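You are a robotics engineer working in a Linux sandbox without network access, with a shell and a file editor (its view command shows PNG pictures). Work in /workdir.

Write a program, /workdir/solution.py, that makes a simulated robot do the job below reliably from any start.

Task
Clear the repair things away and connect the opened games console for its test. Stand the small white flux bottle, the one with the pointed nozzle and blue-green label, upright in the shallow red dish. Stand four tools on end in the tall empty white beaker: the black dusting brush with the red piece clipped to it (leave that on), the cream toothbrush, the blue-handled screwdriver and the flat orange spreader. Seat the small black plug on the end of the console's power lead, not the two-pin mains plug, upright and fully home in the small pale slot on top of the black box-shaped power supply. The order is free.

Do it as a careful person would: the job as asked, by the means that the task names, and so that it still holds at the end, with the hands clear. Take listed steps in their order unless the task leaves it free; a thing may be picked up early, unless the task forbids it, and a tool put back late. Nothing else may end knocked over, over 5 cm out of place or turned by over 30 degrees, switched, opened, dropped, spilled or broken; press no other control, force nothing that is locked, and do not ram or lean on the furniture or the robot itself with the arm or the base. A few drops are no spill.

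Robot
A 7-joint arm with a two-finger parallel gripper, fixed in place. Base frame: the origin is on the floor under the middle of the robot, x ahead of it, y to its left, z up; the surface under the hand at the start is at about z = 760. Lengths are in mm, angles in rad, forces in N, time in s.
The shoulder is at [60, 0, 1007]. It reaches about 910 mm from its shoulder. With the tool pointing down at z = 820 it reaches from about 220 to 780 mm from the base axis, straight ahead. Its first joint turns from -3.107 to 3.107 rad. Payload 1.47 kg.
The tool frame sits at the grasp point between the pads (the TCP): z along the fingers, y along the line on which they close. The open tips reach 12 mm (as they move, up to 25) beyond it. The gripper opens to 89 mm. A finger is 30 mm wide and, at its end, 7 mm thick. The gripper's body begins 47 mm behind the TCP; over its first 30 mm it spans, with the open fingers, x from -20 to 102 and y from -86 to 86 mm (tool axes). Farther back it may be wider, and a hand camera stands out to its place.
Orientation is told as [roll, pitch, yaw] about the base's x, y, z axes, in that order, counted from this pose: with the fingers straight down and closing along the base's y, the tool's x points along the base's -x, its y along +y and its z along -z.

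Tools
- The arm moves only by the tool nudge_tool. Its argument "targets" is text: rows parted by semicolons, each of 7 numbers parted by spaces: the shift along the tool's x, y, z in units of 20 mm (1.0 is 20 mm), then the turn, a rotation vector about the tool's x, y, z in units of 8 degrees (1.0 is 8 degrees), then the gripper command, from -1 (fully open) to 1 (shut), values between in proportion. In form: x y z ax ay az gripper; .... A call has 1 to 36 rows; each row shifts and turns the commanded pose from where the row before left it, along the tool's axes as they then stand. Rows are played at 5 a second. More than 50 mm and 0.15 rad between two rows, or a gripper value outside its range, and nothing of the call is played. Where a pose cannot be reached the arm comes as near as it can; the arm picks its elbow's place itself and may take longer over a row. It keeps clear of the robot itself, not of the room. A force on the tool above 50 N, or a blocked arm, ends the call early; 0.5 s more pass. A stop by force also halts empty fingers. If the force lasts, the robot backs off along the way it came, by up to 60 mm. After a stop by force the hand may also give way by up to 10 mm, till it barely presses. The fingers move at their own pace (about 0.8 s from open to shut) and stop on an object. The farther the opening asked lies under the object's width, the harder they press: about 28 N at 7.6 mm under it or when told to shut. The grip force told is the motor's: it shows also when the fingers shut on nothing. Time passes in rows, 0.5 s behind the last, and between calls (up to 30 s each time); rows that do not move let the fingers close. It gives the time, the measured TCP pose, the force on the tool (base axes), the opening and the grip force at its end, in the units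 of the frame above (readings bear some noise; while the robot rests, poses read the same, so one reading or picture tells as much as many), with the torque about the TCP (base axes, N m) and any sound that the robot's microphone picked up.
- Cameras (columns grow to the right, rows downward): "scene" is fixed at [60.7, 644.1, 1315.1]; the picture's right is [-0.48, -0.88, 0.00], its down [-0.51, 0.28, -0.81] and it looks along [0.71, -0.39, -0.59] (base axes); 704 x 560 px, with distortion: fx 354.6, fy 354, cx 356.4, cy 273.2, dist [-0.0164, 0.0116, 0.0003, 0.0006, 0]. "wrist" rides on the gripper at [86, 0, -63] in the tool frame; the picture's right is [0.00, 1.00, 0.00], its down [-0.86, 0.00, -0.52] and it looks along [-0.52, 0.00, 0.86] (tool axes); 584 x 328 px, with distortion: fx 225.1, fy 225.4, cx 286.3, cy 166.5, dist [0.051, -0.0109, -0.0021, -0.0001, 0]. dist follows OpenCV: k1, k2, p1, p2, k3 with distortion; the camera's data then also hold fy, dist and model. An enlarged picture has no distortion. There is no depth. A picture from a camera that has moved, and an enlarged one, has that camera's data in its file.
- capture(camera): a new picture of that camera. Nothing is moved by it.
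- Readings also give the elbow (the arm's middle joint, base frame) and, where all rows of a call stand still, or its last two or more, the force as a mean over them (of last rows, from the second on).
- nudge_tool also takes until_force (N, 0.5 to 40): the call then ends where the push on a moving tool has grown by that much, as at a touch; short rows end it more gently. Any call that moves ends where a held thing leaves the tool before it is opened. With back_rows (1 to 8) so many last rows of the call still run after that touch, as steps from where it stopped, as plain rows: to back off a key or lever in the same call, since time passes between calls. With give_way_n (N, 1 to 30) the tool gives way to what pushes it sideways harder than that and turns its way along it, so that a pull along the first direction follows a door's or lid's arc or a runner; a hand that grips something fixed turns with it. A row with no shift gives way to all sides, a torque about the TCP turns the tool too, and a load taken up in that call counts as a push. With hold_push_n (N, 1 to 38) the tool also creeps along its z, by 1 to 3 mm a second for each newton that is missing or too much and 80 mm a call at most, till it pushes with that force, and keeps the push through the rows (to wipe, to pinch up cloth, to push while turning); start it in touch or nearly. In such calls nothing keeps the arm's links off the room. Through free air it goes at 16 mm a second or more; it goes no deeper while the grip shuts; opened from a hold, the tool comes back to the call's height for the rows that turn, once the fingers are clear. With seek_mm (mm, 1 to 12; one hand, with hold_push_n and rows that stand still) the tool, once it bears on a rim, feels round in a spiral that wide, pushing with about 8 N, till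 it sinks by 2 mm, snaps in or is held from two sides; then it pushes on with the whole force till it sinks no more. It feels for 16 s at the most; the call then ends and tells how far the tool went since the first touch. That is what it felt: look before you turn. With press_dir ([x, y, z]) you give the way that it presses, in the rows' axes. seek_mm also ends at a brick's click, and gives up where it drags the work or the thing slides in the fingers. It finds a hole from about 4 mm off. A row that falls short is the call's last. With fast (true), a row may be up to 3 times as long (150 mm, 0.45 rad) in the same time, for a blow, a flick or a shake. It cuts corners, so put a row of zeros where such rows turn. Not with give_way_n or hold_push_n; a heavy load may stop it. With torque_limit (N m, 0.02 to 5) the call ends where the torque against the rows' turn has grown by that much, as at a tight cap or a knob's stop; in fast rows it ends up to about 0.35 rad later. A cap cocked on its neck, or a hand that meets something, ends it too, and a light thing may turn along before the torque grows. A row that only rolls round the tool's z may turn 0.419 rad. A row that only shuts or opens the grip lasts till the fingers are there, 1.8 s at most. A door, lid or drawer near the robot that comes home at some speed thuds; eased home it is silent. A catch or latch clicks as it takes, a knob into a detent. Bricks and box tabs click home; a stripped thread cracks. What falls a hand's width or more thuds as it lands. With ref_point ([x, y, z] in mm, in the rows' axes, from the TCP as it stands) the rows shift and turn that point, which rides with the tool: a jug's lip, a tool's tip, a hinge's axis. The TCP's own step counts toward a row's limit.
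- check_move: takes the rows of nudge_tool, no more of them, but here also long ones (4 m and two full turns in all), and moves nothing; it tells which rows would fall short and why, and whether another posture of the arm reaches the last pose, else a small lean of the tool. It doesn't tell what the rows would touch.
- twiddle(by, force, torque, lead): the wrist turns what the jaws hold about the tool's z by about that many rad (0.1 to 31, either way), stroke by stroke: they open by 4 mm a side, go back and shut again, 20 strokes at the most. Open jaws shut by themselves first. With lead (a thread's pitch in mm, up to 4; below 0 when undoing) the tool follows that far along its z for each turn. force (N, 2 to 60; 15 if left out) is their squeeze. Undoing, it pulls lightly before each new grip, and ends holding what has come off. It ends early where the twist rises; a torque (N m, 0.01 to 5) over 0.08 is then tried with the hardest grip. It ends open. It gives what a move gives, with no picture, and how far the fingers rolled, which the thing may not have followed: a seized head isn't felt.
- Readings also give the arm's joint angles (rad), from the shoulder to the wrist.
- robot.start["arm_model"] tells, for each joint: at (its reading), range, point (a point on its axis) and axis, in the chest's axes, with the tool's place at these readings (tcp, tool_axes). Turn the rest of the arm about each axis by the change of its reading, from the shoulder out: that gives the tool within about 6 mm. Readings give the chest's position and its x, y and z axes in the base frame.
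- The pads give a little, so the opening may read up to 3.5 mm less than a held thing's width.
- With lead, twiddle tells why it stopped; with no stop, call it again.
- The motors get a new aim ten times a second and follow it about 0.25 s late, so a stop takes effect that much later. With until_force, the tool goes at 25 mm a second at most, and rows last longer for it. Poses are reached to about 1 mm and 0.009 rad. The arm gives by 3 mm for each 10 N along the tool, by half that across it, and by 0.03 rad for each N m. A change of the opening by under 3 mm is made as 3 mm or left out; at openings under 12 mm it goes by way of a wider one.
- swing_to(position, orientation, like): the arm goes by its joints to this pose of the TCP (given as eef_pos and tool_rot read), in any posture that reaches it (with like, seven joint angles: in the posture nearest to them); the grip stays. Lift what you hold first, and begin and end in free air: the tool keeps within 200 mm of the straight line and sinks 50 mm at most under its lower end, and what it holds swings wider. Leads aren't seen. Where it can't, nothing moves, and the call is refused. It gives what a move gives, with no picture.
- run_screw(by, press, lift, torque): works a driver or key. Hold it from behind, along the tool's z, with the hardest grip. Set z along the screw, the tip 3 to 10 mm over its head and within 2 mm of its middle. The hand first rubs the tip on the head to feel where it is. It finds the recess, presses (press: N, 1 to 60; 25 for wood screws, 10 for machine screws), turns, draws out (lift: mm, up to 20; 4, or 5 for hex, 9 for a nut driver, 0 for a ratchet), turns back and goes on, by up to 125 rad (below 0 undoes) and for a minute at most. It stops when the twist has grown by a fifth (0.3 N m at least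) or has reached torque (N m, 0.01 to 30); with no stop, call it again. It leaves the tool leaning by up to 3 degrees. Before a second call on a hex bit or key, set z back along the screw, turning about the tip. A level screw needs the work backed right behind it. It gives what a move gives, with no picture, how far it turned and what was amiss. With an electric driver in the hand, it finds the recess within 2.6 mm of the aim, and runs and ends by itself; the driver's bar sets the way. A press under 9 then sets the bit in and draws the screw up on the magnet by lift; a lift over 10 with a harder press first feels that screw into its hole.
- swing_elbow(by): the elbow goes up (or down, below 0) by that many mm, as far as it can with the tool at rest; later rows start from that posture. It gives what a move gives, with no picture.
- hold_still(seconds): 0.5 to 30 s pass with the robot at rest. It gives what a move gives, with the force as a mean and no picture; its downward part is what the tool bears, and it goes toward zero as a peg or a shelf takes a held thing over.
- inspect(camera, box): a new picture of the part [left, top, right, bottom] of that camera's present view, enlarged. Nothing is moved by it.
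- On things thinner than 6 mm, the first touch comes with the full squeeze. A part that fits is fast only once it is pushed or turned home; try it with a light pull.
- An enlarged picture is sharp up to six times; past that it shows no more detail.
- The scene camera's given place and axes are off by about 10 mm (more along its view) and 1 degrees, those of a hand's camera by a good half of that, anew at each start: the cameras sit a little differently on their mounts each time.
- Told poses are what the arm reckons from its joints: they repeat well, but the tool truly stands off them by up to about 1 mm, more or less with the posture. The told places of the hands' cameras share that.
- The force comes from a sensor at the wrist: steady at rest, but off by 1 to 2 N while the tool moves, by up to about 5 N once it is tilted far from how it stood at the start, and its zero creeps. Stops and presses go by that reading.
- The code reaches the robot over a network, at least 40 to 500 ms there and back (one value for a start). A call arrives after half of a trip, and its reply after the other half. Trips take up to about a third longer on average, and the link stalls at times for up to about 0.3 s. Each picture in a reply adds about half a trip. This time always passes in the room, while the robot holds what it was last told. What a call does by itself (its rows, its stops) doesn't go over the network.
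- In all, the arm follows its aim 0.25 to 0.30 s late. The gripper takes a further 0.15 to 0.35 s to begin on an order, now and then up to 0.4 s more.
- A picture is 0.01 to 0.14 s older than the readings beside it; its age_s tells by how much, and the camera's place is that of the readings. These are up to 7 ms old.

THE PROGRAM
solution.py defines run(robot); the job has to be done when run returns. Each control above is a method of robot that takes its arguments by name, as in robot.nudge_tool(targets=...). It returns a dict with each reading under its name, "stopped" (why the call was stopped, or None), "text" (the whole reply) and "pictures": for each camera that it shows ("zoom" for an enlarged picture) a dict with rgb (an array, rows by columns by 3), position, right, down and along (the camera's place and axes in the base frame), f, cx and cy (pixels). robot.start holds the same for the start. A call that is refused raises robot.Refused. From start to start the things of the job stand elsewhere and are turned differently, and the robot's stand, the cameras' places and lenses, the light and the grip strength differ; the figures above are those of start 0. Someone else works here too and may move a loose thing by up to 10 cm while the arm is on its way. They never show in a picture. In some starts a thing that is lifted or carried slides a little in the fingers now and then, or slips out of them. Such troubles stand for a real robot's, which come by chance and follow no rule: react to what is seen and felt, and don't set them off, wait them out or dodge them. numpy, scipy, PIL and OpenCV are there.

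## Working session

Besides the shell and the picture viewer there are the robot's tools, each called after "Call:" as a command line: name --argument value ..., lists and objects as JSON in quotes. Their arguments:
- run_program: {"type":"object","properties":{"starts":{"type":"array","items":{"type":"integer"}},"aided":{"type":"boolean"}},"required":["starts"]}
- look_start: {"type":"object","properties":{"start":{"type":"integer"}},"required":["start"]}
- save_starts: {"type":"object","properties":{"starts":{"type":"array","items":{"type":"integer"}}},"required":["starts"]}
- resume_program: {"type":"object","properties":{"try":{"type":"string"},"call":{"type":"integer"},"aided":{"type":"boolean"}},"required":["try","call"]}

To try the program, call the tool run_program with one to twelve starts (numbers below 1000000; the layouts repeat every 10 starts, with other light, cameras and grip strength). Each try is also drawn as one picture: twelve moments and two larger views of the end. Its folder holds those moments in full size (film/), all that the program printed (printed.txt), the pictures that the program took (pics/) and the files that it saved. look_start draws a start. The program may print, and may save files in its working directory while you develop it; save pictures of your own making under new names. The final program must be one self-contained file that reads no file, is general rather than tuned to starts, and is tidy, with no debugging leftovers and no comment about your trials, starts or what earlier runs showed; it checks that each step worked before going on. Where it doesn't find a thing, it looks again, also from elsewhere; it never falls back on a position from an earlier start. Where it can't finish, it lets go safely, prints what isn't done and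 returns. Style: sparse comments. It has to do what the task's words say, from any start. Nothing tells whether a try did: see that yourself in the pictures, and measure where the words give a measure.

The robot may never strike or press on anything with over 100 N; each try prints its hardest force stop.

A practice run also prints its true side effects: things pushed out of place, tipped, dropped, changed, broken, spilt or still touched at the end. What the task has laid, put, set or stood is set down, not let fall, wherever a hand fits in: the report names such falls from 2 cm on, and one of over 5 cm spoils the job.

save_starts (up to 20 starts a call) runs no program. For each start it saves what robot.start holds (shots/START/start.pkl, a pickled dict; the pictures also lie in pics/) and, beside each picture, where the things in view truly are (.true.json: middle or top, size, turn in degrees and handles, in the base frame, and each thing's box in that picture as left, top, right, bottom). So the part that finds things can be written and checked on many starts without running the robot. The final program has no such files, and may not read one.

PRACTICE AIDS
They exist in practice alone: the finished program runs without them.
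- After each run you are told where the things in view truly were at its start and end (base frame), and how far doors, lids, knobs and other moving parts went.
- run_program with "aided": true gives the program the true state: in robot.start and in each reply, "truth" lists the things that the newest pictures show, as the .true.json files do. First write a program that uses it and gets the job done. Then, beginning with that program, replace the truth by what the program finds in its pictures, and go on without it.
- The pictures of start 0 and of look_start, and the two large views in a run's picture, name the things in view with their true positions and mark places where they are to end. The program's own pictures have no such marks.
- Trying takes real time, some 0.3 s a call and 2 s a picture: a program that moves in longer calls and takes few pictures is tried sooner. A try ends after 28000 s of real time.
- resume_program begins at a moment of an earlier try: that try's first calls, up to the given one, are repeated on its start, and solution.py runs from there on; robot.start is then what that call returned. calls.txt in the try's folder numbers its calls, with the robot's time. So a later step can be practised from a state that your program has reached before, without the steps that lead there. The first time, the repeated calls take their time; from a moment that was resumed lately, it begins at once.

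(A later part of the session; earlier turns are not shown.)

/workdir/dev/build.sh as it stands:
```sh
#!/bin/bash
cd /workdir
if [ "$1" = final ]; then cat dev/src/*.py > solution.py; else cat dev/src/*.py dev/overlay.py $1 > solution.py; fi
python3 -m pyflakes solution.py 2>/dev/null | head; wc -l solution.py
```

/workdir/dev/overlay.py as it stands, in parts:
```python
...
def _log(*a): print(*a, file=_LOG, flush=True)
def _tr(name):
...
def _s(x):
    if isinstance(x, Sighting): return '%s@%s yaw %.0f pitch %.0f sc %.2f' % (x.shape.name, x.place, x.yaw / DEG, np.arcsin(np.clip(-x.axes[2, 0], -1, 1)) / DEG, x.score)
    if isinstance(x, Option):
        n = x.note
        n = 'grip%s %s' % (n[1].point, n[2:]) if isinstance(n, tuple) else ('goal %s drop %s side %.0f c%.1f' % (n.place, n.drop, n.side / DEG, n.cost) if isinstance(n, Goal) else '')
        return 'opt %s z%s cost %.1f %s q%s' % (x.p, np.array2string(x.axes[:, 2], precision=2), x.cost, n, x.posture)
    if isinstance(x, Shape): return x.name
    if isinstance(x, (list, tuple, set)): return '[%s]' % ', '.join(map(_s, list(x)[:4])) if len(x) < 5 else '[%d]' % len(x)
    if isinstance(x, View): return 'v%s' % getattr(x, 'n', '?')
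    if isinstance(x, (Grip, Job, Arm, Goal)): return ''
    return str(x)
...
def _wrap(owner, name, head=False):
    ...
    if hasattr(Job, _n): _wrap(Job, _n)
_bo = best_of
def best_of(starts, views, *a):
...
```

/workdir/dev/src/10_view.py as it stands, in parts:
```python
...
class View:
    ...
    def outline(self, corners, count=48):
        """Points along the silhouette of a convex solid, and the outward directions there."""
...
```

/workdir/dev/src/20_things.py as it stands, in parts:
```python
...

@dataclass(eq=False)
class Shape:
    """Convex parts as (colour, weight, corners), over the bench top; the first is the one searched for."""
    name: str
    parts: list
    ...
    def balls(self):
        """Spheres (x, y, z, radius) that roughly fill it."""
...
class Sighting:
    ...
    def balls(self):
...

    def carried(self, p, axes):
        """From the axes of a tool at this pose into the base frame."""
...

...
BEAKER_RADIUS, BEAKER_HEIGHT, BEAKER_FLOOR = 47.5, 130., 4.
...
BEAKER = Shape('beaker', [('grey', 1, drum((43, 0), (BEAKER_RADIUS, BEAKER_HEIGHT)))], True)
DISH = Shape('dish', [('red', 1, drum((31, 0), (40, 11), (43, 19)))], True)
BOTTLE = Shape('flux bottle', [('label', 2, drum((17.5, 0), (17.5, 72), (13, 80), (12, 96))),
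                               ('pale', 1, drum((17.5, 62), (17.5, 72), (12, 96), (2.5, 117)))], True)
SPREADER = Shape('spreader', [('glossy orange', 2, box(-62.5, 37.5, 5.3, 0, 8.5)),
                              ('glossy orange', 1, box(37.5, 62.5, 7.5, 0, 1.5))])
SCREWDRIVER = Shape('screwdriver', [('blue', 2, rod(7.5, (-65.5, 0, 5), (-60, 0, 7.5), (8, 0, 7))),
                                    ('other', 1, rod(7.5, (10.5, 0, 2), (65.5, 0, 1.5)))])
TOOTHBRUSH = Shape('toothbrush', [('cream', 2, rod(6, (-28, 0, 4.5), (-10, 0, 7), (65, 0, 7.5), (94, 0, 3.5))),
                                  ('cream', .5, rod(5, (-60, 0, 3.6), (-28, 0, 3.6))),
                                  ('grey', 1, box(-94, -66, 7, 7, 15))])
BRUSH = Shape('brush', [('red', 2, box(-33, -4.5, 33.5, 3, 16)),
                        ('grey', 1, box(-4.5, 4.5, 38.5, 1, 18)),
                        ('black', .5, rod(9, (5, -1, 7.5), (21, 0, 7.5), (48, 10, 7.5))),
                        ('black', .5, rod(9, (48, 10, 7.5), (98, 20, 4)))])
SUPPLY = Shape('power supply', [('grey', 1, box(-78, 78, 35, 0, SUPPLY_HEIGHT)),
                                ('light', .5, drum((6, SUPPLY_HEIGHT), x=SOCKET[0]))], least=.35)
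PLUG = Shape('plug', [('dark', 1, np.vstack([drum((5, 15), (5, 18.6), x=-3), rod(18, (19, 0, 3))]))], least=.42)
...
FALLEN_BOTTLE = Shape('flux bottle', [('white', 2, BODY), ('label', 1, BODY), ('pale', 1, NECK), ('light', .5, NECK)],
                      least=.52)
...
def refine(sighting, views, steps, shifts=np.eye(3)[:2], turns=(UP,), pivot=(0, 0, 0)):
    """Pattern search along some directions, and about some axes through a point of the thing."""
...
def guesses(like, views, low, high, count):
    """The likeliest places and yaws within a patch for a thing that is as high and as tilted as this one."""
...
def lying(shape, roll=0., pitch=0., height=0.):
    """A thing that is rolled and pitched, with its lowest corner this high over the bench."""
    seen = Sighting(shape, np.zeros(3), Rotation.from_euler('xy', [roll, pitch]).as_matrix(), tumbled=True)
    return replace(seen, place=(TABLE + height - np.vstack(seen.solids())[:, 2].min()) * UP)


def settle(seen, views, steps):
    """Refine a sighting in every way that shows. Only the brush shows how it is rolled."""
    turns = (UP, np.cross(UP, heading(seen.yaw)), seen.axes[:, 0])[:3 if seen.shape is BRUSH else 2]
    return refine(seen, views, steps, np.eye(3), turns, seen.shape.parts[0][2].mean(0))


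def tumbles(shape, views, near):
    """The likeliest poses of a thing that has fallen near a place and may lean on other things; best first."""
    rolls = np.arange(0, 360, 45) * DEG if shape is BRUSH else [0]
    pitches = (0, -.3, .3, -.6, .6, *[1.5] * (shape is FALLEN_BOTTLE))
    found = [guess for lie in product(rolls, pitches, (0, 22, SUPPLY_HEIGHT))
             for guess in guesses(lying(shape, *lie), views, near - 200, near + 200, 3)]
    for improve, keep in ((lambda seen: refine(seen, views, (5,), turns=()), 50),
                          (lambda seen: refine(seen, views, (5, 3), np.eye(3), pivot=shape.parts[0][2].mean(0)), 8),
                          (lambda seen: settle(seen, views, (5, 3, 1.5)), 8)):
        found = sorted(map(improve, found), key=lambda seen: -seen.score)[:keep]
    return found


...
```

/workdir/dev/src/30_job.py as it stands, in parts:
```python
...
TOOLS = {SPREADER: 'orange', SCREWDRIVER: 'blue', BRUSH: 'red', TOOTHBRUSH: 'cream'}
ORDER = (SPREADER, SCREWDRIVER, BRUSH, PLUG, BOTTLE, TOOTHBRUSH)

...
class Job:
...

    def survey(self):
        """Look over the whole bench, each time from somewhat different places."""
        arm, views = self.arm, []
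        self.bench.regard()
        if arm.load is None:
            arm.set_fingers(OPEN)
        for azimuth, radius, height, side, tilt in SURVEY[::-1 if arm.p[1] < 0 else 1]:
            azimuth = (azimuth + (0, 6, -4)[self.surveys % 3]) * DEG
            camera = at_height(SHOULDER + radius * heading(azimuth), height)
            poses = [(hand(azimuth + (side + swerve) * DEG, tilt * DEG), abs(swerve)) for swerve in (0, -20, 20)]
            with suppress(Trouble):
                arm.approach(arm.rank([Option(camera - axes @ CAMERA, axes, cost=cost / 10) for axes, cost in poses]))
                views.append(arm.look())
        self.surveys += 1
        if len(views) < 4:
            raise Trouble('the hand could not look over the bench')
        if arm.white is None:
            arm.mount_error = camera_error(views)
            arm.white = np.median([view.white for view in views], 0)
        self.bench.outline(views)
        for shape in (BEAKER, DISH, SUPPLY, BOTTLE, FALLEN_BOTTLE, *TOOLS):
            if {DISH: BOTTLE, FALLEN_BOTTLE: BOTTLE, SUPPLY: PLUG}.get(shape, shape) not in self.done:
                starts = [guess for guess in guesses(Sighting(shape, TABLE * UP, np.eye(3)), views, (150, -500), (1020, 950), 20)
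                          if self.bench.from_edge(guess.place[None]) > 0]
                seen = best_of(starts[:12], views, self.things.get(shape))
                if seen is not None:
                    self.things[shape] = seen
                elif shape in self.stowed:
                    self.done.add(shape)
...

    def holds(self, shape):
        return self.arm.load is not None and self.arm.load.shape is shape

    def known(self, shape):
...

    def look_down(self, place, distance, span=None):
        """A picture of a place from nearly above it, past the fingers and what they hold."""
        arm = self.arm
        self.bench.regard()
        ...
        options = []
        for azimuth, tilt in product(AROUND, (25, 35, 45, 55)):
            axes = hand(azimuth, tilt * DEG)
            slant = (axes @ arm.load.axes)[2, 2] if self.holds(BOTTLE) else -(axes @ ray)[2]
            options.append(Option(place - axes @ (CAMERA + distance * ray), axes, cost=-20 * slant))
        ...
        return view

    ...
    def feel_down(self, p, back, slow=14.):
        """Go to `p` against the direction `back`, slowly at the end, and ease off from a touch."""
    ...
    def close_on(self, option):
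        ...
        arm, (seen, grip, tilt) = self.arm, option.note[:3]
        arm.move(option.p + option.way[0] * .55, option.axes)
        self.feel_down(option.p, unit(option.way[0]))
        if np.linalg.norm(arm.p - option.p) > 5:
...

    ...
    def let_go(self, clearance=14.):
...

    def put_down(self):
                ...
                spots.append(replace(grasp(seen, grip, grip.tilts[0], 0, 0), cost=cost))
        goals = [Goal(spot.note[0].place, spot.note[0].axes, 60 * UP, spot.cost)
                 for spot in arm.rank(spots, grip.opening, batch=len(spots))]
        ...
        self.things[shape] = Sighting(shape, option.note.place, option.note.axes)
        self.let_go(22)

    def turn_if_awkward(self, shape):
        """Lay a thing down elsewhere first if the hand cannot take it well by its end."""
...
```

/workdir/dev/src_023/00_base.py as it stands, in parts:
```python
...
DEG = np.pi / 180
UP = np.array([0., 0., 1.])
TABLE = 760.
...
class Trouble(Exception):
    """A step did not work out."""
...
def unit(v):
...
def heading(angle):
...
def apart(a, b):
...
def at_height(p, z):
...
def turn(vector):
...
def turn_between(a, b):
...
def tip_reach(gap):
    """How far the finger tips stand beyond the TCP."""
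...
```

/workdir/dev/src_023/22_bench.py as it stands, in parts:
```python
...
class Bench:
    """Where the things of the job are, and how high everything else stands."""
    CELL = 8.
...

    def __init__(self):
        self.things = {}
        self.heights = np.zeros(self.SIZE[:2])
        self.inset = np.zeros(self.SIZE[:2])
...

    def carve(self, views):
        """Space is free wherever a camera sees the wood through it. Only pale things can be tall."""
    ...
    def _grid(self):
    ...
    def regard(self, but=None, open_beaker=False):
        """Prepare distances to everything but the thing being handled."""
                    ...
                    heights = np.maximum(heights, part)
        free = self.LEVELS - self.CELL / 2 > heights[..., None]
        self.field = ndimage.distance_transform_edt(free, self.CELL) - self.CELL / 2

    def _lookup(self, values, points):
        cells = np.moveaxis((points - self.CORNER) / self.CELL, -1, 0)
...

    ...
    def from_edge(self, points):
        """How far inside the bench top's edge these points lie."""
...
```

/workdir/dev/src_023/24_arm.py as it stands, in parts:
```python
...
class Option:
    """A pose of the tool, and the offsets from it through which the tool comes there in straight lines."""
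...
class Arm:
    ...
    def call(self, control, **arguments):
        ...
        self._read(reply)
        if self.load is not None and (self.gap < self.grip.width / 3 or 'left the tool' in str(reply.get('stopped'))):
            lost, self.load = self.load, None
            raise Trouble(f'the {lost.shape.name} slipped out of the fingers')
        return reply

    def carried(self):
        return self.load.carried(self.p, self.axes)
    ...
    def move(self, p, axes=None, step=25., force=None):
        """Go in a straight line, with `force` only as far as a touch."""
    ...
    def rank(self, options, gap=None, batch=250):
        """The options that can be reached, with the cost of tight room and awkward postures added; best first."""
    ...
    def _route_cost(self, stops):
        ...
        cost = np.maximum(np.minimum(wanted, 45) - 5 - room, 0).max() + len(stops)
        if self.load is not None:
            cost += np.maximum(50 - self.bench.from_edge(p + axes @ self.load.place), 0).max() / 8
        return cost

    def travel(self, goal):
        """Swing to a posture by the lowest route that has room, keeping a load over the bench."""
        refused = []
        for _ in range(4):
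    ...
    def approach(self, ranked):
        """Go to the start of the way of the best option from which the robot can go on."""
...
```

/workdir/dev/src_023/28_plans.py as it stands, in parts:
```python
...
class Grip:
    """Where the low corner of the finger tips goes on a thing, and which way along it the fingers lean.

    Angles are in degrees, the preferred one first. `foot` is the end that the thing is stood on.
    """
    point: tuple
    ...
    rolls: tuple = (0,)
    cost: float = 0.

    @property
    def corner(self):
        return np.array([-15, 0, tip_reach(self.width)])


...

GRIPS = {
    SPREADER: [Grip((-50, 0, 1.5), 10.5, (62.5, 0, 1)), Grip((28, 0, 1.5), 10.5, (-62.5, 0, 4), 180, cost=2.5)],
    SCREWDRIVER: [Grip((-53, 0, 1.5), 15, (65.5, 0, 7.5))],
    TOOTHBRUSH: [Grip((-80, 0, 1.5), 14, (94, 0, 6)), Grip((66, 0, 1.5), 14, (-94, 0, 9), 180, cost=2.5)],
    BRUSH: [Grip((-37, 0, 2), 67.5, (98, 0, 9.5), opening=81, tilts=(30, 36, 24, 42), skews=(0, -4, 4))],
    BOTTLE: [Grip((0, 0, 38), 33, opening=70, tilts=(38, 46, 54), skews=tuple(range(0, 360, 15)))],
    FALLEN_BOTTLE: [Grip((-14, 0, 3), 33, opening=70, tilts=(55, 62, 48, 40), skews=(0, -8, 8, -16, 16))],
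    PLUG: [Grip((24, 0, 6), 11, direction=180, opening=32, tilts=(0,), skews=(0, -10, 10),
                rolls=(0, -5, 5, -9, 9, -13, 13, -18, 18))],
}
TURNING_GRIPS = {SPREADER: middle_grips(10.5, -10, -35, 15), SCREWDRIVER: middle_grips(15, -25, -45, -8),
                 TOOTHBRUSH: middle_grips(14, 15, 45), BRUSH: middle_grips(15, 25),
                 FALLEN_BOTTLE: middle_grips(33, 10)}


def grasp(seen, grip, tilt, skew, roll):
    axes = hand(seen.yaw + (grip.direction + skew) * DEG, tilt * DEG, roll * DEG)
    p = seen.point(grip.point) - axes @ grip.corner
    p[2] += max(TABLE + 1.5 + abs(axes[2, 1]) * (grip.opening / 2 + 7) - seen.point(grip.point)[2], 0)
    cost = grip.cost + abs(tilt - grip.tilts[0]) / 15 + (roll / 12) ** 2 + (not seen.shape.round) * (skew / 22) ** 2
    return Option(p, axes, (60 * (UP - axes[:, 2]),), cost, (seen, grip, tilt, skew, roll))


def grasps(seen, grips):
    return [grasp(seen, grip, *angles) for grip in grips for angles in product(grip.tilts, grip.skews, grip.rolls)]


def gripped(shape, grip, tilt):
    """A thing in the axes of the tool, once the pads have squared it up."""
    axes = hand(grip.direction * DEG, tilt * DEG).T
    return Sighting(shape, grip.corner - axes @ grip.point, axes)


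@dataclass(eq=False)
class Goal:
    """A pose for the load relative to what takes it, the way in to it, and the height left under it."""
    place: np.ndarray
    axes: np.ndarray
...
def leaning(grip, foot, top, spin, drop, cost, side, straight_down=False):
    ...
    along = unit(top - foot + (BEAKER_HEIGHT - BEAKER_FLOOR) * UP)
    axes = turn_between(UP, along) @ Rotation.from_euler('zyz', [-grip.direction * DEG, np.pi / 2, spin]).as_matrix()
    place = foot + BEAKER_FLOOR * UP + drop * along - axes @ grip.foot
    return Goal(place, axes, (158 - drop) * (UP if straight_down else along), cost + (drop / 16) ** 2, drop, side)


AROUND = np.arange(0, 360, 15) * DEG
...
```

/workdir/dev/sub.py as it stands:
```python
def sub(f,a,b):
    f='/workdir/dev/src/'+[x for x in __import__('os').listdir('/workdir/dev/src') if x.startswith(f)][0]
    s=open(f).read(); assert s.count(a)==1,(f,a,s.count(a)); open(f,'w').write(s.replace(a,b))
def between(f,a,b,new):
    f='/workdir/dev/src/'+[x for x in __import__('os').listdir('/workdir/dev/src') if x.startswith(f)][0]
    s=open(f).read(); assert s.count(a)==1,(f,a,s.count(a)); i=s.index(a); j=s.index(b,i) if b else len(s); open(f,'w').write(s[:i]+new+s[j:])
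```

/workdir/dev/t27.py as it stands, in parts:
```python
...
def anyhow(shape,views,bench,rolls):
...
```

```bash
cd /workdir; cat > /tmp/e2.py <<'E'
exec(open('/workdir/dev/sub.py').read())
sub('20',"rolls = np.arange(0, 360, 45) * DEG if","rolls = np.arange(0, 360, 90) * DEG if")
# bench
sub('22',"""        self.things = {}
""","""        self.things, self.lost_at = {}, {}
""")
sub('22',"""        free = self.LEVELS""","""        if but in self.things and self.things[but].tumbled:
            heights = self._lowered(heights, self.things[but].balls())
        free = self.LEVELS""")
sub('22','''    def _lookup(self''','''    def _lowered(self, heights, balls):
        """What a thing lies on must not keep the fingers from it."""
        gaps, nearest = cKDTree(balls[:, :2]).query(self._grid()[:, :, 0, :2])
        lift = np.maximum(balls[:, 2] - balls[:, 3] - TABLE, 0)[nearest] * (gaps < balls[nearest, 3] + 35)
        return np.clip(lift - 10, heights - lift, heights)

    def _lookup(self''')
sub('24',"""            lost, self.load = self.load, None
""","""            lost, self.load = self.carried(), None
            self.bench.lost_at[lost.shape.name] = lost.place
""")
# plans
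sub('28',"""    Angles are in degrees, the preferred one first. `foot` is the end that the thing is stood on.
""","""    Angles are in degrees, the preferred one first. `foot` is the end that the thing is stood on, and `face` is how
    far the hand is rolled about the thing's length.
""")
between('28',"    cost: float = 0.\n\n    @property\n    def corner","\n\nGRIPS = {",'''    face: float = 0.
    cost: float = 0.

    @property
    def corner(self):
        return np.array([-15, 0, tip_reach(self.width)])

    def hand(self, tilt, skew=0, roll=0):
        """The tool's axes in those of the thing."""
        return turn([self.face * DEG, 0, 0]) @ hand((self.direction + skew) * DEG, tilt * DEG, roll * DEG)


def middle_grips(width, *places):
    return [Grip((x - 12 * np.cos(direction * DEG), 0, 1.5), width, direction=direction, opening=max(48, 2 * width),
                 tilts=(10, 25, 0, 35, 45), cost=abs(x - places[0]) / 40) for x in places for direction in (0, 180)]


def all_round(grips, axis, step):
    """These grips from the faces of a thing that lie `step` degrees apart about an axis along it."""
    return [replace(grip, face=face, point=axis + turn([face * DEG, 0, 0]) @ np.subtract(grip.point, axis))
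            for face in range(0, 360, step) for grip in grips]
''')
between('28',"    BRUSH: [Grip((-37","    BOTTLE: [Grip","""    BRUSH: all_round([Grip((-37, 0, 2), 67.5, (98, 0, 9.5), opening=81, tilts=(30, 36, 24, 42), skews=(0, -4, 4))],
                     (0, 0, 9.5), 180),
""")
between('28',"    FALLEN_BOTTLE: [Grip(","    PLUG: [Grip","""    FALLEN_BOTTLE: all_round([Grip((-14, 0, 3), 33, opening=70, tilts=(55, 62, 48, 40), skews=(0, -8, 8, -16, 16))],
                             (0, 0, 17.5), 20),
""")
between('28',"TURNING_GRIPS = {","\n\n@dataclass(eq=False)\nclass Goal",'''TURNING_GRIPS = {
    SPREADER: middle_grips(10.5, -10, -35, 15),
    SCREWDRIVER: middle_grips(15, -25, -45, -8),
    TOOTHBRUSH: middle_grips(14, 15, 45),
    BRUSH: all_round(middle_grips(15, 40, 55), (0, 8, 9), 15),
    FALLEN_BOTTLE: middle_grips(33, 10),
}


def grasp(seen, grip, tilt, skew, roll):
    axes, point = seen.axes @ grip.hand(tilt, skew, roll), seen.point(grip.point)
    slope = abs(axes[2, 1])
    point[2] = max(point[2], TABLE + 1.5 + slope * (grip.opening / 2 + 7))
    cost = grip.cost + abs(tilt - grip.tilts[0]) / 15 + (slope / .207) ** 2 + (not seen.shape.round) * (skew / 22) ** 2
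    return Option(point - axes @ grip.corner, axes, (60 * (UP - axes[:, 2]),), cost, (seen, grip, tilt, skew, roll))


def grasps(seen, grips):
    return [grasp(seen, grip, *angles) for grip in grips if (seen.axes @ grip.hand(grip.tilts[0]))[2, 2] < -.2
            for angles in product(grip.tilts, grip.skews, grip.rolls)]


def gripped(shape, grip, tilt):
    """A thing in the axes of the tool, once the pads have squared it up."""
    axes = grip.hand(tilt).T
    return Sighting(shape, grip.corner - axes @ grip.point, axes)
''')
sub('28',"""    axes = turn_between(UP, along) @ Rotation.from_euler('zyz', [-grip.direction * DEG, np.pi / 2, spin]).as_matrix()
""","""    axes = turn_between(UP, along) @ hand(spin, -np.pi / 2) @ grip.hand(0).T
""")
E
python3 /tmp/e2.py; python3 - <<'E'
exec(open('/workdir/dev/lab.py').read())
for d in (0,180):
  for spin in (0,.7):
    g=Grip((0,0,0),1,direction=d)
    A=Rotation.from_euler('zyz', [-d * DEG, np.pi / 2, spin]).as_matrix(); B=hand(spin,-np.pi/2)@g.hand(0).T
    print(np.abs(A-B).max())
E
```

```text
1.6081226496766364e-16
2.220446049250313e-16
1.6081226496766364e-16
2.220446049250313e-16
```

```bash
cd /workdir; cat > /tmp/e3.py <<'E'
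exec(open('/workdir/dev/sub.py').read())
sub('20',".as_matrix(), tumbled=True)",".as_matrix())")
sub('20',"    return refine(seen, views, steps, np.eye(3), turns,","    return refine(replace(seen, tumbled=True), views, steps, np.eye(3), turns,")
sub('22',"self.things, self.lost_at = {}, {}","self.things, self.touched = {}, {}")
sub('22','''"""Where the things of the job are, and how high everything else stands."""''','''"""Where the things of the job are, where the hand last touched them, and how high everything else stands."""''')
between('24',"        if self.load is not None and (self.gap < self.grip.width / 3","        return reply\n\n    def carried","""        if self.load is not None:
            name = self.load.shape.name
            self.bench.touched[name] = self.carried().middle
            if self.gap < self.grip.width / 3 or 'left the tool' in str(reply.get('stopped')):
                self.load = None
                raise Trouble(f'the {name} slipped out of the fingers')
""")
sub('30','''    def survey(self):
        """Look over the whole bench, each time from somewhat different places."""
''','''    def look_over(self):
        """Pictures of the whole bench, each time from somewhat different places."""
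''')
between('30',"        self.bench.outline(views)\n","    def holds(self","""        return views

    def survey(self):
        bench, views = self.bench, self.look_over()
        bench.outline(views)
        for shape in (BEAKER, DISH, SUPPLY, BOTTLE, FALLEN_BOTTLE, *TOOLS):
            if STEP_OF.get(shape, shape) not in self.done:
                starts = guesses(Sighting(shape, TABLE * UP, np.eye(3)), views, (150, -500), (1020, 950), 20)
                starts = [start for start in starts if bench.from_edge(start.place[None]) > 0]
                was = self.things.get(shape)
                seen = best_of(starts[:12], views, was)
                if seen is None and shape in self.stowed:
                    self.done.add(shape)
                elif seen or was:
                    self.things[shape] = seen or replace(was, score=0)
        bench.carve(views)
        for shape in (FALLEN_BOTTLE, *TOOLS):
            if shape.name in bench.touched and STEP_OF.get(shape, shape) not in self.done:
                self.search(shape, views)
        if BOTTLE in self.things and FALLEN_BOTTLE in self.things:
            del self.things[min(BOTTLE, FALLEN_BOTTLE, key=lambda shape: self.things[shape].score)]
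        bench.carve(views)

    def search(self, shape, views):
        \"\"\"A thing that has been handled may lie anyhow. What fits better than a flat one is seen from three sides.\"\"\"
        flat = [seen.score for seen in self.things.values() if seen.shape.name == shape.name and not seen.tumbled]
        found = [seen for seen in tumbles(shape, views, self.bench.touched[shape.name])
                 if seen.score > max([.25, *flat]) + .07
                 and apart(seen.middle, self.known(BEAKER).place) > BEAKER_RADIUS]
        while found:
            first = found[0]
            close = [self.look_down(first.middle, 240, 200, unit(heading(first.yaw + side) - 2 * UP))
                     for side in (-1.3, 0, 1.3)]
            here = [seen for seen in found if apart(seen.middle, first.middle) < 50]
            best = max((settle(seen, close, (3, 1.5, .7)) for seen in here), key=lambda seen: seen.score)
            if best.score > .4:
                self.things[shape] = best
                return
            found = [seen for seen in found if seen not in here]

""")
sub('30',"ORDER = (SPREADER,","STEP_OF = {DISH: BOTTLE, FALLEN_BOTTLE: BOTTLE, SUPPLY: PLUG}\nORDER = (SPREADER,")
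sub('30',"def look_down(self, place, distance, span=None):","def look_down(self, place, distance, span=None, sight=-UP):")
sub('30',"product(AROUND, (25, 35, 45, 55))","product(AROUND, (0, 25, 35, 45, 55))")
sub('30',"else -(axes @ ray)[2]","else axes @ ray @ sight")
sub('30',"""        arm.move(option.p + option.way[0] * .55, option.axes)
""","""        self.bench.touched[seen.shape.name] = seen.middle
        arm.move(option.p + option.way[0] * .55, option.axes, force=6 if seen.tumbled else None)
""")
between('30',"        goals = [Goal(spot.note[0].place","        self.let_go(22)\n\n    def turn_if","""        # The hand rolls only so far. From there a thing that stood on its edge sinks flat by itself.
        upright_hand = -arm.grip.face * DEG
        flat = np.pi * round(upright_hand / np.pi)
        held, rest = lying(shape, np.clip(flat, upright_hand - .5, upright_hand + .5)), lying(shape, flat)
        laid = [(held.carried(spot.note[0].place - TABLE * UP, spot.note[0].axes), spot.cost)
                for spot in arm.rank(spots, grip.opening, batch=len(spots))]
        options = [Goal(seen.place, seen.axes, 60 * UP, cost).option(arm.load, 0) for seen, cost in laid]
        option = arm.approach(arm.rank(options, arm.grip.opening))
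        self.feel_down(option.p - 6 * UP, UP, 24)
        self.things[shape] = rest.carried(at_height(option.note.place, 0), option.note.axes @ held.axes.T)
""")
E
python3 /tmp/e3.py
python3 - <<'E'
import re
f='/workdir/dev/overlay.py'; s=open(f).read()
s=s.replace("""'%s@%s yaw %.0f pitch %.0f sc %.2f' % (x.shape.name, x.place, x.yaw / DEG, np.arcsin(np.clip(-x.axes[2, 0], -1, 1)) / DEG, x.score)""","""'%s@%s yaw %.0f pitch %.0f sc %.2f' % (x.shape.name, x.place, x.yaw / DEG, np.arcsin(np.clip(-x.axes[2, 0], -1, 1)) / DEG, x.score) + (' TUMBLED mid %s tilt %.0f' % (x.middle, np.arccos(np.clip(x.axes[2, 2], -1, 1)) / DEG) if x.tumbled else '')""")
s=s.replace("'grip%s %s' % (n[1].point, n[2:])","'grip%s face %s dir %s %s' % (np.array(n[1].point), n[1].face, n[1].direction, n[2:])")
s=s.replace("_bo = best_of","""_wrap(globals(), 'tumbles')
_se = Job.search
def _se2(self, shape, views):
    _log('SEARCH', shape.name, self.bench.touched[shape.name]); _se(self, shape, views); _log('  search ->', _s(self.things.get(shape)), _tr(shape.name))
Job.search = _se2
_ta = Job.turn_if_awkward
def _ta2(self, shape):
    self.bench.regard(but=shape); r = [self.arm.rank(grasps(self.known(shape), g), g[0].opening) for g in (GRIPS[shape], TURNING_GRIPS[shape])]
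    _log('  direct/turning', [round(x[0].cost, 1) if x else None for x in r]); _ta(self, shape)
Job.turn_if_awkward = _ta2
_bo = best_of""")
s=s.replace("if len(x) < 5 else '[%d]' % len(x)","if len(x) < 5 else '[%d]' % len(x) + (_s(x[0]) if isinstance(x, list) and isinstance(x[0], Sighting) else '')")
open(f,'w').write(s)
E
cat > dev/x_collect.py <<'E'
_DROP = ('brush',); _SEED = 1
ORDER = (BRUSH,)
E
dev/build.sh "dev/x_data.py dev/x_collect.py"; awk 'length>120' dev/src/*.py; cat dev/lg.sh dev/sum.sh
```

```text
1675 solution.py
#!/bin/bash
# brief log
for d in /workdir/runs/$1*; do echo "== $d"; grep -v "look v" $d/log.txt | awk '/^SURVEY/{s=1;print;next} /^[A-Z]/{s=0} !(s&&/find/)' | grep -E -v "^    #" | grep -v -E "^  (bring|camera_error)" | sed -e 's/ pitch -0//; s/ \[[0-9.]*s\]$//; s/  */ /g; s/\.0,/,/g; s/\.0\]/]/g' | cut -c1-${2:-170}; done
#!/bin/bash
# troubles and in-hand deviations
for d in /workdir/runs/$1*; do echo "== $(basename $d) $(grep -c '    #' $d/log.txt) calls $(grep -o ' t[0-9]* ' $d/log.txt | tail -1)"; python3 - $d <<'PY'
import re,sys
for l in open(sys.argv[1]+'/log.txt'):
    m=re.search(r'HAND (v\d+) (.*) true-est \(thing axes\) \[(.*)\] tilt true (\S+) est (\S+)',l)
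    if m:
        d=[float(x) for x in m[3].split()]; dt=float(m[4])-float(m[5])
        if max(map(abs,d))>4.5 or abs(dt)>(8 if m[2]=='plug' else 3.5): print('   HAND',m[1],m[2],d,'tilt',m[4],m[5])
    elif re.search(r'TROUBLE|-> False|Traceback|Error|REFUSED|POSTURE|HEARD(?!.*(snap))|stopped by',l) : print('  ',re.sub(r'\(opt.*\) ->',' ->',l.strip())[:150])
PY
done
```

Call:
run_program --starts '[50,52,53,54,55,57]' --aided true

```text
start 50: the program ran to its end; ended at 372 s after 167 calls; force stops 0; side effects: none; picture: runs/026_start50/film.png
truly, at the start (base frame, mm): flux bottle middle [560.0, 663.0, 803.0], turned -145.0 degrees; screw dish top [740.0, 110.0, 764.0], turned -90.0 degrees; dusting brush middle [868.0, 241.0, 769.0], turned -81.0 degrees; water beaker middle [460.0, 138.0, 825.0], turned -8.0 degrees; toothbrush middle [349.0, 53.0, 767.0], turned -104.0 degrees; torx screwdriver middle [401.0, 537.0, 767.0], turned -45.0 degrees; paste spreader middle [378.0, 388.0, 764.0], turned -8.0 degrees; console lead plug middle [738.0, 277.0, 771.0], turned -89.0 degrees; console power supply middle [610.0, 255.0, 784.0], turned 180.0 degrees; alcohol bottle cap middle [574.0, 472.0, 924.0], turned -89.0 degrees; 12 V key middle [570.0, 258.0, 810.0], slid to -0.0 (shut 0.0, open 2.0); isopropyl alcohol bottle middle [574.0, 472.0, 844.0], turned -89.0 degrees
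truly, at the end (base frame, mm): flux bottle middle [560.0, 663.0, 803.0], turned -145.0 degrees; screw dish top [740.0, 110.0, 764.0], turned -90.0 degrees; dusting brush middle [456.0, 137.0, 825.0], turned 39.0 degrees; water beaker middle [460.0, 138.0, 825.0], turned -8.0 degrees; toothbrush middle [349.0, 53.0, 767.0], turned -104.0 degrees; torx screwdriver middle [401.0, 537.0, 767.0], turned -45.0 degrees; paste spreader middle [378.0, 388.0, 764.0], turned -8.0 degrees; console lead plug middle [738.0, 277.0, 771.0], turned -89.0 degrees; console power supply middle [610.0, 255.0, 784.0], turned 180.0 degrees; keycap puller middle [433.0, 138.0, 848.0], turned 39.0 degrees; 12 V key middle [570.0, 258.0, 810.0], slid to -0.0 (shut 0.0, open 2.0); soldering iron lead middle [580.0, -6.0, 769.0]; practice board middle [655.0, 155.0, 770.0], turned -90.0 degrees; soldering station power key middle [690.0, 28.0, 846.0], slid to -0.0 (shut 0.0, open 2.0); alcohol bottle cap middle [574.0, 472.0, 924.0], turned -89.0 degrees; isopropyl alcohol bottle middle [574.0, 472.0, 844.0], turned -89.0 degrees
truly, parts that move: 12 V key slides from 0 (shut) to 2 (open) mm: -0 at the start, -0 to -0 on the way, -0 at the end; resistor box lid turns from 0 (shut) to 105 (open) degrees: -0 at the start, -0 to -0 on the way, -0 at the end; cooling fan rotor turns from 0 (shut) to 360 (open) degrees: -0 at the start, -0 to -0 on the way, -0 at the end; soldering station power key slides from 0 (shut) to 2 (open) mm: -0 at the start, -0 to -0 on the way, -0 at the end; temperature dial turns from -120 (shut) to 120 (open) degrees: -120 at the start, -120 to -120 on the way, -120 at the end; brass wool slides from 0 (shut) to 12 (open) mm: -0 at the start, -0 to -0 on the way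, -0 at the end
Trouble: the brush slipped out of the fingers.
Trouble: the brush slipped out of the fingers.
All done.

start 52: the program ran to its end; ended at 207 s after 99 calls; force stops 0; side effects: none; picture: runs/026_start52/film.png
truly, at the start (base frame, mm): flux bottle middle [373.0, 487.0, 803.0], turned -122.0 degrees; screw dish top [740.0, 60.0, 764.0], turned -90.0 degrees; dusting brush middle [868.0, 191.0, 769.0], turned -81.0 degrees; water beaker middle [358.0, -92.0, 825.0], turned -53.0 degrees; toothbrush middle [410.0, 155.0, 767.0], turned -90.0 degrees; torx screwdriver middle [373.0, 607.0, 767.0], turned 110.0 degrees; paste spreader middle [301.0, 346.0, 764.0], turned -87.0 degrees; console lead plug middle [738.0, 227.0, 771.0], turned -89.0 degrees; console power supply middle [610.0, 205.0, 784.0], turned 180.0 degrees; soldering iron lead middle [580.0, -56.0, 769.0]; soldering station power key middle [690.0, -22.0, 846.0], slid to -0.0 (shut 0.0, open 2.0); temperature dial middle [732.0, -74.0, 853.0], turned to -120.0 degrees (shut -120.0, open 120.0); soldering iron middle [707.0, -165.0, 800.0], turned 0.0 degrees; 12 V key middle [570.0, 208.0, 810.0], slid to -0.0 (shut 0.0, open 2.0)
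truly, at the end (base frame, mm): flux bottle middle [373.0, 487.0, 803.0], turned -122.0 degrees; screw dish top [740.0, 60.0, 764.0], turned -90.0 degrees; dusting brush middle [361.0, -96.0, 826.0], turned 175.0 degrees; water beaker middle [358.0, -92.0, 825.0], turned -53.0 degrees; toothbrush middle [410.0, 155.0, 767.0], turned -90.0 degrees; torx screwdriver middle [373.0, 607.0, 767.0], turned 110.0 degrees; paste spreader middle [301.0, 346.0, 764.0], turned -87.0 degrees; console lead plug middle [738.0, 227.0, 771.0], turned -89.0 degrees; console power supply middle [610.0, 205.0, 784.0], turned 180.0 degrees; keycap puller middle [376.0, -101.0, 854.0], turned 175.0 degrees; soldering iron lead middle [580.0, -56.0, 769.0]; soldering station power key middle [690.0, -22.0, 846.0], slid to -0.0 (shut 0.0, open 2.0); 12 V key middle [570.0, 208.0, 810.0], slid to -0.0 (shut 0.0, open 2.0); temperature dial middle [732.0, -74.0, 853.0], turned to -120.0 degrees (shut -120.0, open 120.0); practice board middle [655.0, 105.0, 770.0], turned -90.0 degrees; soldering iron middle [707.0, -165.0, 800.0], turned 0.0 degrees
truly, parts that move: soldering station power key slides from 0 (shut) to 2 (open) mm: -0 at the start, -0 to -0 on the way, -0 at the end; temperature dial turns from -120 (shut) to 120 (open) degrees: -120 at the start, -120 to -120 on the way, -120 at the end; 12 V key slides from 0 (shut) to 2 (open) mm: -0 at the start, -0 to -0 on the way, -0 at the end; brass wool slides from 0 (shut) to 12 (open) mm: -0 at the start, -0 to -0 on the way, -0 at the end; cooling fan rotor turns from 0 (shut) to 360 (open) degrees: -0 at the start, -0 to -0 on the way, -0 at the end; resistor box lid turns from 0 (shut) to 105 (open) degrees: -0 at the start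, -0 to -0 on the way, -0 at the end
Trouble: the brush slipped out of the fingers.
All done.

start 53: the program ran to its end; ended at 179 s after 89 calls; force stops 0; side effects: none; picture: runs/026_start53/film.png
truly, at the start (base frame, mm): flux bottle middle [442.0, 741.0, 803.0], turned -156.0 degrees; screw dish top [690.0, 110.0, 764.0], turned -90.0 degrees; dusting brush middle [818.0, 241.0, 769.0], turned -81.0 degrees; water beaker middle [364.0, -119.0, 825.0], turned -103.0 degrees; toothbrush middle [366.0, 493.0, 767.0], turned 37.0 degrees; torx screwdriver middle [406.0, 348.0, 767.0], turned -75.0 degrees; paste spreader middle [289.0, 133.0, 764.0], turned -111.0 degrees; console lead plug middle [688.0, 277.0, 771.0], turned -89.0 degrees; console power supply middle [560.0, 255.0, 784.0], turned 180.0 degrees; alcohol bottle cap middle [524.0, 472.0, 924.0], turned -89.0 degrees; 12 V key middle [520.0, 258.0, 810.0], slid to -0.0 (shut 0.0, open 2.0)
truly, at the end (base frame, mm): flux bottle middle [442.0, 741.0, 803.0], turned -156.0 degrees; screw dish top [690.0, 110.0, 764.0], turned -90.0 degrees; dusting brush middle [368.0, -120.0, 827.0], turned -150.0 degrees; water beaker middle [364.0, -119.0, 825.0], turned -103.0 degrees; toothbrush middle [366.0, 493.0, 767.0], turned 37.0 degrees; torx screwdriver middle [406.0, 348.0, 767.0], turned -75.0 degrees; paste spreader middle [289.0, 133.0, 764.0], turned -111.0 degrees; console lead plug middle [688.0, 277.0, 771.0], turned -89.0 degrees; console power supply middle [560.0, 255.0, 784.0], turned 180.0 degrees; keycap puller middle [384.0, -113.0, 854.0], turned -150.0 degrees; soldering iron lead middle [530.0, -6.0, 769.0]; soldering station power key middle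 [640.0, 28.0, 846.0], slid to -0.0 (shut 0.0, open 2.0); soldering iron middle [657.0, -115.0, 800.0], turned 0.0 degrees; temperature dial middle [682.0, -24.0, 853.0], turned to -120.0 degrees (shut -120.0, open 120.0); brass wool middle [620.0, -210.0, 782.0], slid to -0.0 (shut 0.0, open 12.0); soldering station middle [670.0, 0.0, 802.0], turned -90.0 degrees
truly, parts that move: 12 V key slides from 0 (shut) to 2 (open) mm: -0 at the start, -0 to -0 on the way, -0 at the end; resistor box lid turns from 0 (shut) to 105 (open) degrees: -0 at the start, -0 to -0 on the way, -0 at the end; cooling fan rotor turns from 0 (shut) to 360 (open) degrees: -0 at the start, -0 to -0 on the way, -0 at the end; soldering station power key slides from 0 (shut) to 2 (open) mm: -0 at the start, -0 to -0 on the way, -0 at the end; temperature dial turns from -120 (shut) to 120 (open) degrees: -120 at the start, -120 to -120 on the way, -120 at the end; fume extractor key slides from 0 (shut) to 2 (open) mm: -0 at the start, -0 to -0 on the way, -0 at the end; brass wool slides from 0 (shut) to 12 (open) mm: -0 at the start, -0 to -0 on the way, -0 at the end; near box latch turns from 0 (shut) to 90 (open) degrees: -0 at the start, -0 to -0 on the way, -0 at the end
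Trouble: the brush slipped out of the fingers.
All done.

start 54: the program ran to its end; ended at 199 s after 98 calls; force stops 0; side effects: none; picture: runs/026_start54/film.png
truly, at the start (base frame, mm): flux bottle middle [505.0, 557.0, 803.0], turned 111.0 degrees; screw dish top [690.0, 110.0, 764.0], turned -90.0 degrees; dusting brush middle [818.0, 241.0, 769.0], turned -81.0 degrees; water beaker middle [371.0, 43.0, 825.0], turned 10.0 degrees; toothbrush middle [309.0, 340.0, 767.0], turned 162.0 degrees; torx screwdriver middle [420.0, 539.0, 767.0], turned -53.0 degrees; paste spreader middle [257.0, 131.0, 764.0], turned 79.0 degrees; console lead plug middle [688.0, 277.0, 771.0], turned -89.0 degrees; console power supply middle [560.0, 255.0, 784.0], turned 180.0 degrees; alcohol bottle cap middle [524.0, 472.0, 924.0], turned -89.0 degrees; 12 V key middle [520.0, 258.0, 810.0], slid to -0.0 (shut 0.0, open 2.0); isopropyl alcohol bottle middle [524.0, 472.0, 844.0], turned -89.0 degrees; flux bottle nozzle cap middle [505.0, 557.0, 857.0], turned 111.0 degrees
truly, at the end (base frame, mm): flux bottle middle [505.0, 557.0, 803.0], turned 111.0 degrees; screw dish top [690.0, 110.0, 764.0], turned -90.0 degrees; dusting brush middle [376.0, 44.0, 826.0], turned -106.0 degrees; water beaker middle [371.0, 43.0, 825.0], turned 10.0 degrees; toothbrush middle [309.0, 340.0, 767.0], turned 162.0 degrees; torx screwdriver middle [420.0, 539.0, 767.0], turned -53.0 degrees; paste spreader middle [257.0, 131.0, 764.0], turned 79.0 degrees; console lead plug middle [688.0, 277.0, 771.0], turned -89.0 degrees; console power supply middle [560.0, 255.0, 784.0], turned 180.0 degrees; keycap puller middle [381.0, 61.0, 854.0], turned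 -106.0 degrees; soldering iron lead middle [530.0, -6.0, 769.0]; 12 V key middle [520.0, 258.0, 810.0], slid to -0.0 (shut 0.0, open 2.0); soldering station power key middle [640.0, 28.0, 846.0], slid to -0.0 (shut 0.0, open 2.0); practice board middle [605.0, 155.0, 770.0], turned -90.0 degrees; temperature dial middle [682.0, -24.0, 853.0], turned to -120.0 degrees (shut -120.0, open 120.0); soldering station middle [670.0, 0.0, 802.0], turned -90.0 degrees
truly, parts that move: 12 V key slides from 0 (shut) to 2 (open) mm: -0 at the start, -0 to -0 on the way, -0 at the end; resistor box lid turns from 0 (shut) to 105 (open) degrees: -0 at the start, -0 to -0 on the way, -0 at the end; cooling fan rotor turns from 0 (shut) to 360 (open) degrees: -0 at the start, -0 to -0 on the way, -0 at the end; soldering station power key slides from 0 (shut) to 2 (open) mm: -0 at the start, -0 to -0 on the way, -0 at the end; temperature dial turns from -120 (shut) to 120 (open) degrees: -120 at the start, -120 to -120 on the way, -120 at the end; brass wool slides from 0 (shut) to 12 (open) mm: -0 at the start, -0 to -0 on the way, -0 at the end; near box latch turns from 0 (shut) to 90 (open) degrees: -0 at the start, -0 to -0 on the way, -0 at the end
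Trouble: the brush slipped out of the fingers.
All done.

start 55: the program ran to its end; ended at 201 s after 90 calls; force stops 0; side effects: none; picture: runs/026_start55/film.png
truly, at the start (base frame, mm): flux bottle middle [425.0, 401.0, 803.0], turned 120.0 degrees; screw dish top [690.0, 160.0, 764.0], turned -90.0 degrees; dusting brush middle [818.0, 291.0, 769.0], turned -81.0 degrees; water beaker middle [329.0, -84.0, 825.0], turned 106.0 degrees; toothbrush middle [313.0, 612.0, 767.0], turned 141.0 degrees; torx screwdriver middle [381.0, 760.0, 767.0], turned 145.0 degrees; paste spreader middle [298.0, 420.0, 764.0], turned -122.0 degrees; console lead plug middle [688.0, 327.0, 771.0], turned -89.0 degrees; console power supply middle [560.0, 305.0, 784.0], turned 180.0 degrees; soldering station power key middle [640.0, 78.0, 846.0], slid to -0.0 (shut 0.0, open 2.0); soldering iron lead middle [530.0, 44.0, 769.0]; temperature dial middle [682.0, 26.0, 853.0], turned to -120.0 degrees (shut -120.0, open 120.0); soldering iron middle [657.0, -65.0, 800.0], turned 0.0 degrees; soldering station middle [670.0, 50.0, 802.0], turned -90.0 degrees; brass wool middle [620.0, -160.0, 782.0], slid to -0.0 (shut 0.0, open 12.0); soldering iron stand middle [650.0, -65.0, 783.0], turned -90.0 degrees
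truly, at the end (base frame, mm): flux bottle middle [425.0, 401.0, 803.0], turned 120.0 degrees; screw dish top [690.0, 160.0, 764.0], turned -90.0 degrees; dusting brush middle [334.0, -85.0, 826.0], turned -138.0 degrees; water beaker middle [329.0, -84.0, 825.0], turned 106.0 degrees; toothbrush middle [313.0, 612.0, 767.0], turned 141.0 degrees; torx screwdriver middle [381.0, 760.0, 767.0], turned 145.0 degrees; paste spreader middle [298.0, 420.0, 764.0], turned -122.0 degrees; console lead plug middle [688.0, 327.0, 771.0], turned -89.0 degrees; console power supply middle [560.0, 305.0, 784.0], turned 180.0 degrees; keycap puller middle [347.0, -74.0, 854.0], turned -138.0 degrees; soldering iron lead middle [530.0, 44.0, 769.0]; soldering station power key middle [640.0, 78.0, 846.0], slid to -0.0 (shut 0.0, open 2.0); soldering iron middle [657.0, -65.0, 800.0], turned 0.0 degrees; temperature dial middle [682.0, 26.0, 853.0], turned to -120.0 degrees (shut -120.0, open 120.0); brass wool middle [620.0, -160.0, 782.0], slid to -0.0 (shut 0.0, open 12.0); brass wool tip cleaner middle [620.0, -160.0, 774.0], turned -90.0 degrees
truly, parts that move: soldering station power key slides from 0 (shut) to 2 (open) mm: -0 at the start, -0 to -0 on the way, -0 at the end; temperature dial turns from -120 (shut) to 120 (open) degrees: -120 at the start, -120 to -120 on the way, -120 at the end; brass wool slides from 0 (shut) to 12 (open) mm: -0 at the start, -0 to -0 on the way, -0 at the end; fume extractor key slides from 0 (shut) to 2 (open) mm: -0 at the start, -0 to -0 on the way, -0 at the end; 12 V key slides from 0 (shut) to 2 (open) mm: -0 at the start, -0 to -0 on the way, -0 at the end; cooling fan rotor turns from 0 (shut) to 360 (open) degrees: -0 at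 the start, -0 to -0 on the way, -0 at the end; resistor box lid turns from 0 (shut) to 105 (open) degrees: -0 at the start, -0 to -0 on the way, -0 at the end
Trouble: the brush slipped out of the fingers.
All done.

start 57: the program ran to its end; ended at 172 s after 89 calls; force stops 0; side effects: none; picture: runs/026_start57/film.png
truly, at the start (base frame, mm): flux bottle middle [420.0, 344.0, 803.0], turned -152.0 degrees; screw dish top [690.0, 60.0, 764.0], turned -90.0 degrees; dusting brush middle [818.0, 191.0, 769.0], turned -81.0 degrees; water beaker middle [394.0, -167.0, 825.0], turned 83.0 degrees; toothbrush middle [339.0, 367.0, 767.0], turned 105.0 degrees; torx screwdriver middle [368.0, 595.0, 767.0], turned -123.0 degrees; paste spreader middle [400.0, 184.0, 764.0], turned -92.0 degrees; console lead plug middle [688.0, 227.0, 771.0], turned -89.0 degrees; console power supply middle [560.0, 205.0, 784.0], turned 180.0 degrees; soldering station power key middle [640.0, -22.0, 846.0], slid to -0.0 (shut 0.0, open 2.0); soldering iron lead middle [530.0, -56.0, 769.0]; 12 V key middle [520.0, 208.0, 810.0], slid to -0.0 (shut 0.0, open 2.0); temperature dial middle [682.0, -74.0, 853.0], turned to -120.0 degrees (shut -120.0, open 120.0); soldering station middle [670.0, -50.0, 802.0], turned -90.0 degrees; practice board middle [605.0, 105.0, 770.0], turned -90.0 degrees; soldering iron middle [657.0, -165.0, 800.0], turned 0.0 degrees
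truly, at the end (base frame, mm): flux bottle middle [420.0, 344.0, 803.0], turned -152.0 degrees; screw dish top [690.0, 60.0, 764.0], turned -90.0 degrees; dusting brush middle [390.0, -167.0, 831.0], turned -158.0 degrees; water beaker middle [394.0, -167.0, 825.0], turned 83.0 degrees; toothbrush middle [339.0, 367.0, 767.0], turned 105.0 degrees; torx screwdriver middle [368.0, 595.0, 767.0], turned -123.0 degrees; paste spreader middle [400.0, 184.0, 764.0], turned -92.0 degrees; console lead plug middle [688.0, 227.0, 771.0], turned -89.0 degrees; console power supply middle [560.0, 205.0, 784.0], turned 180.0 degrees; keycap puller middle [412.0, -163.0, 854.0], turned -158.0 degrees; soldering iron lead middle [530.0, -56.0, 769.0]; soldering station power key middle [640.0, -22.0, 846.0], slid to -0.0 (shut 0.0, open 2.0); soldering iron middle [657.0, -165.0, 800.0], turned 0.0 degrees; temperature dial middle [682.0, -74.0, 853.0], turned to -120.0 degrees (shut -120.0, open 120.0); brass wool middle [620.0, -260.0, 782.0], slid to -0.0 (shut 0.0, open 12.0); soldering station middle [670.0, -50.0, 802.0], turned -90.0 degrees
truly, parts that move: soldering station power key slides from 0 (shut) to 2 (open) mm: -0 at the start, -0 to -0 on the way, -0 at the end; 12 V key slides from 0 (shut) to 2 (open) mm: -0 at the start, -0 to -0 on the way, -0 at the end; temperature dial turns from -120 (shut) to 120 (open) degrees: -120 at the start, -120 to -120 on the way, -120 at the end; brass wool slides from 0 (shut) to 12 (open) mm: -0 at the start, -0 to -0 on the way, -0 at the end; cooling fan rotor turns from 0 (shut) to 360 (open) degrees: -0 at the start, -0 to -0 on the way, -0 at the end; resistor box lid turns from 0 (shut) to 105 (open) degrees: -0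 at the start, -0 to -0 on the way, -0 at the end; near box latch turns from 0 (shut) to 90 (open) degrees: -0 at the start, -0 to -0 on the way, -0 at the end
Trouble: the brush slipped out of the fingers.
All done.
```

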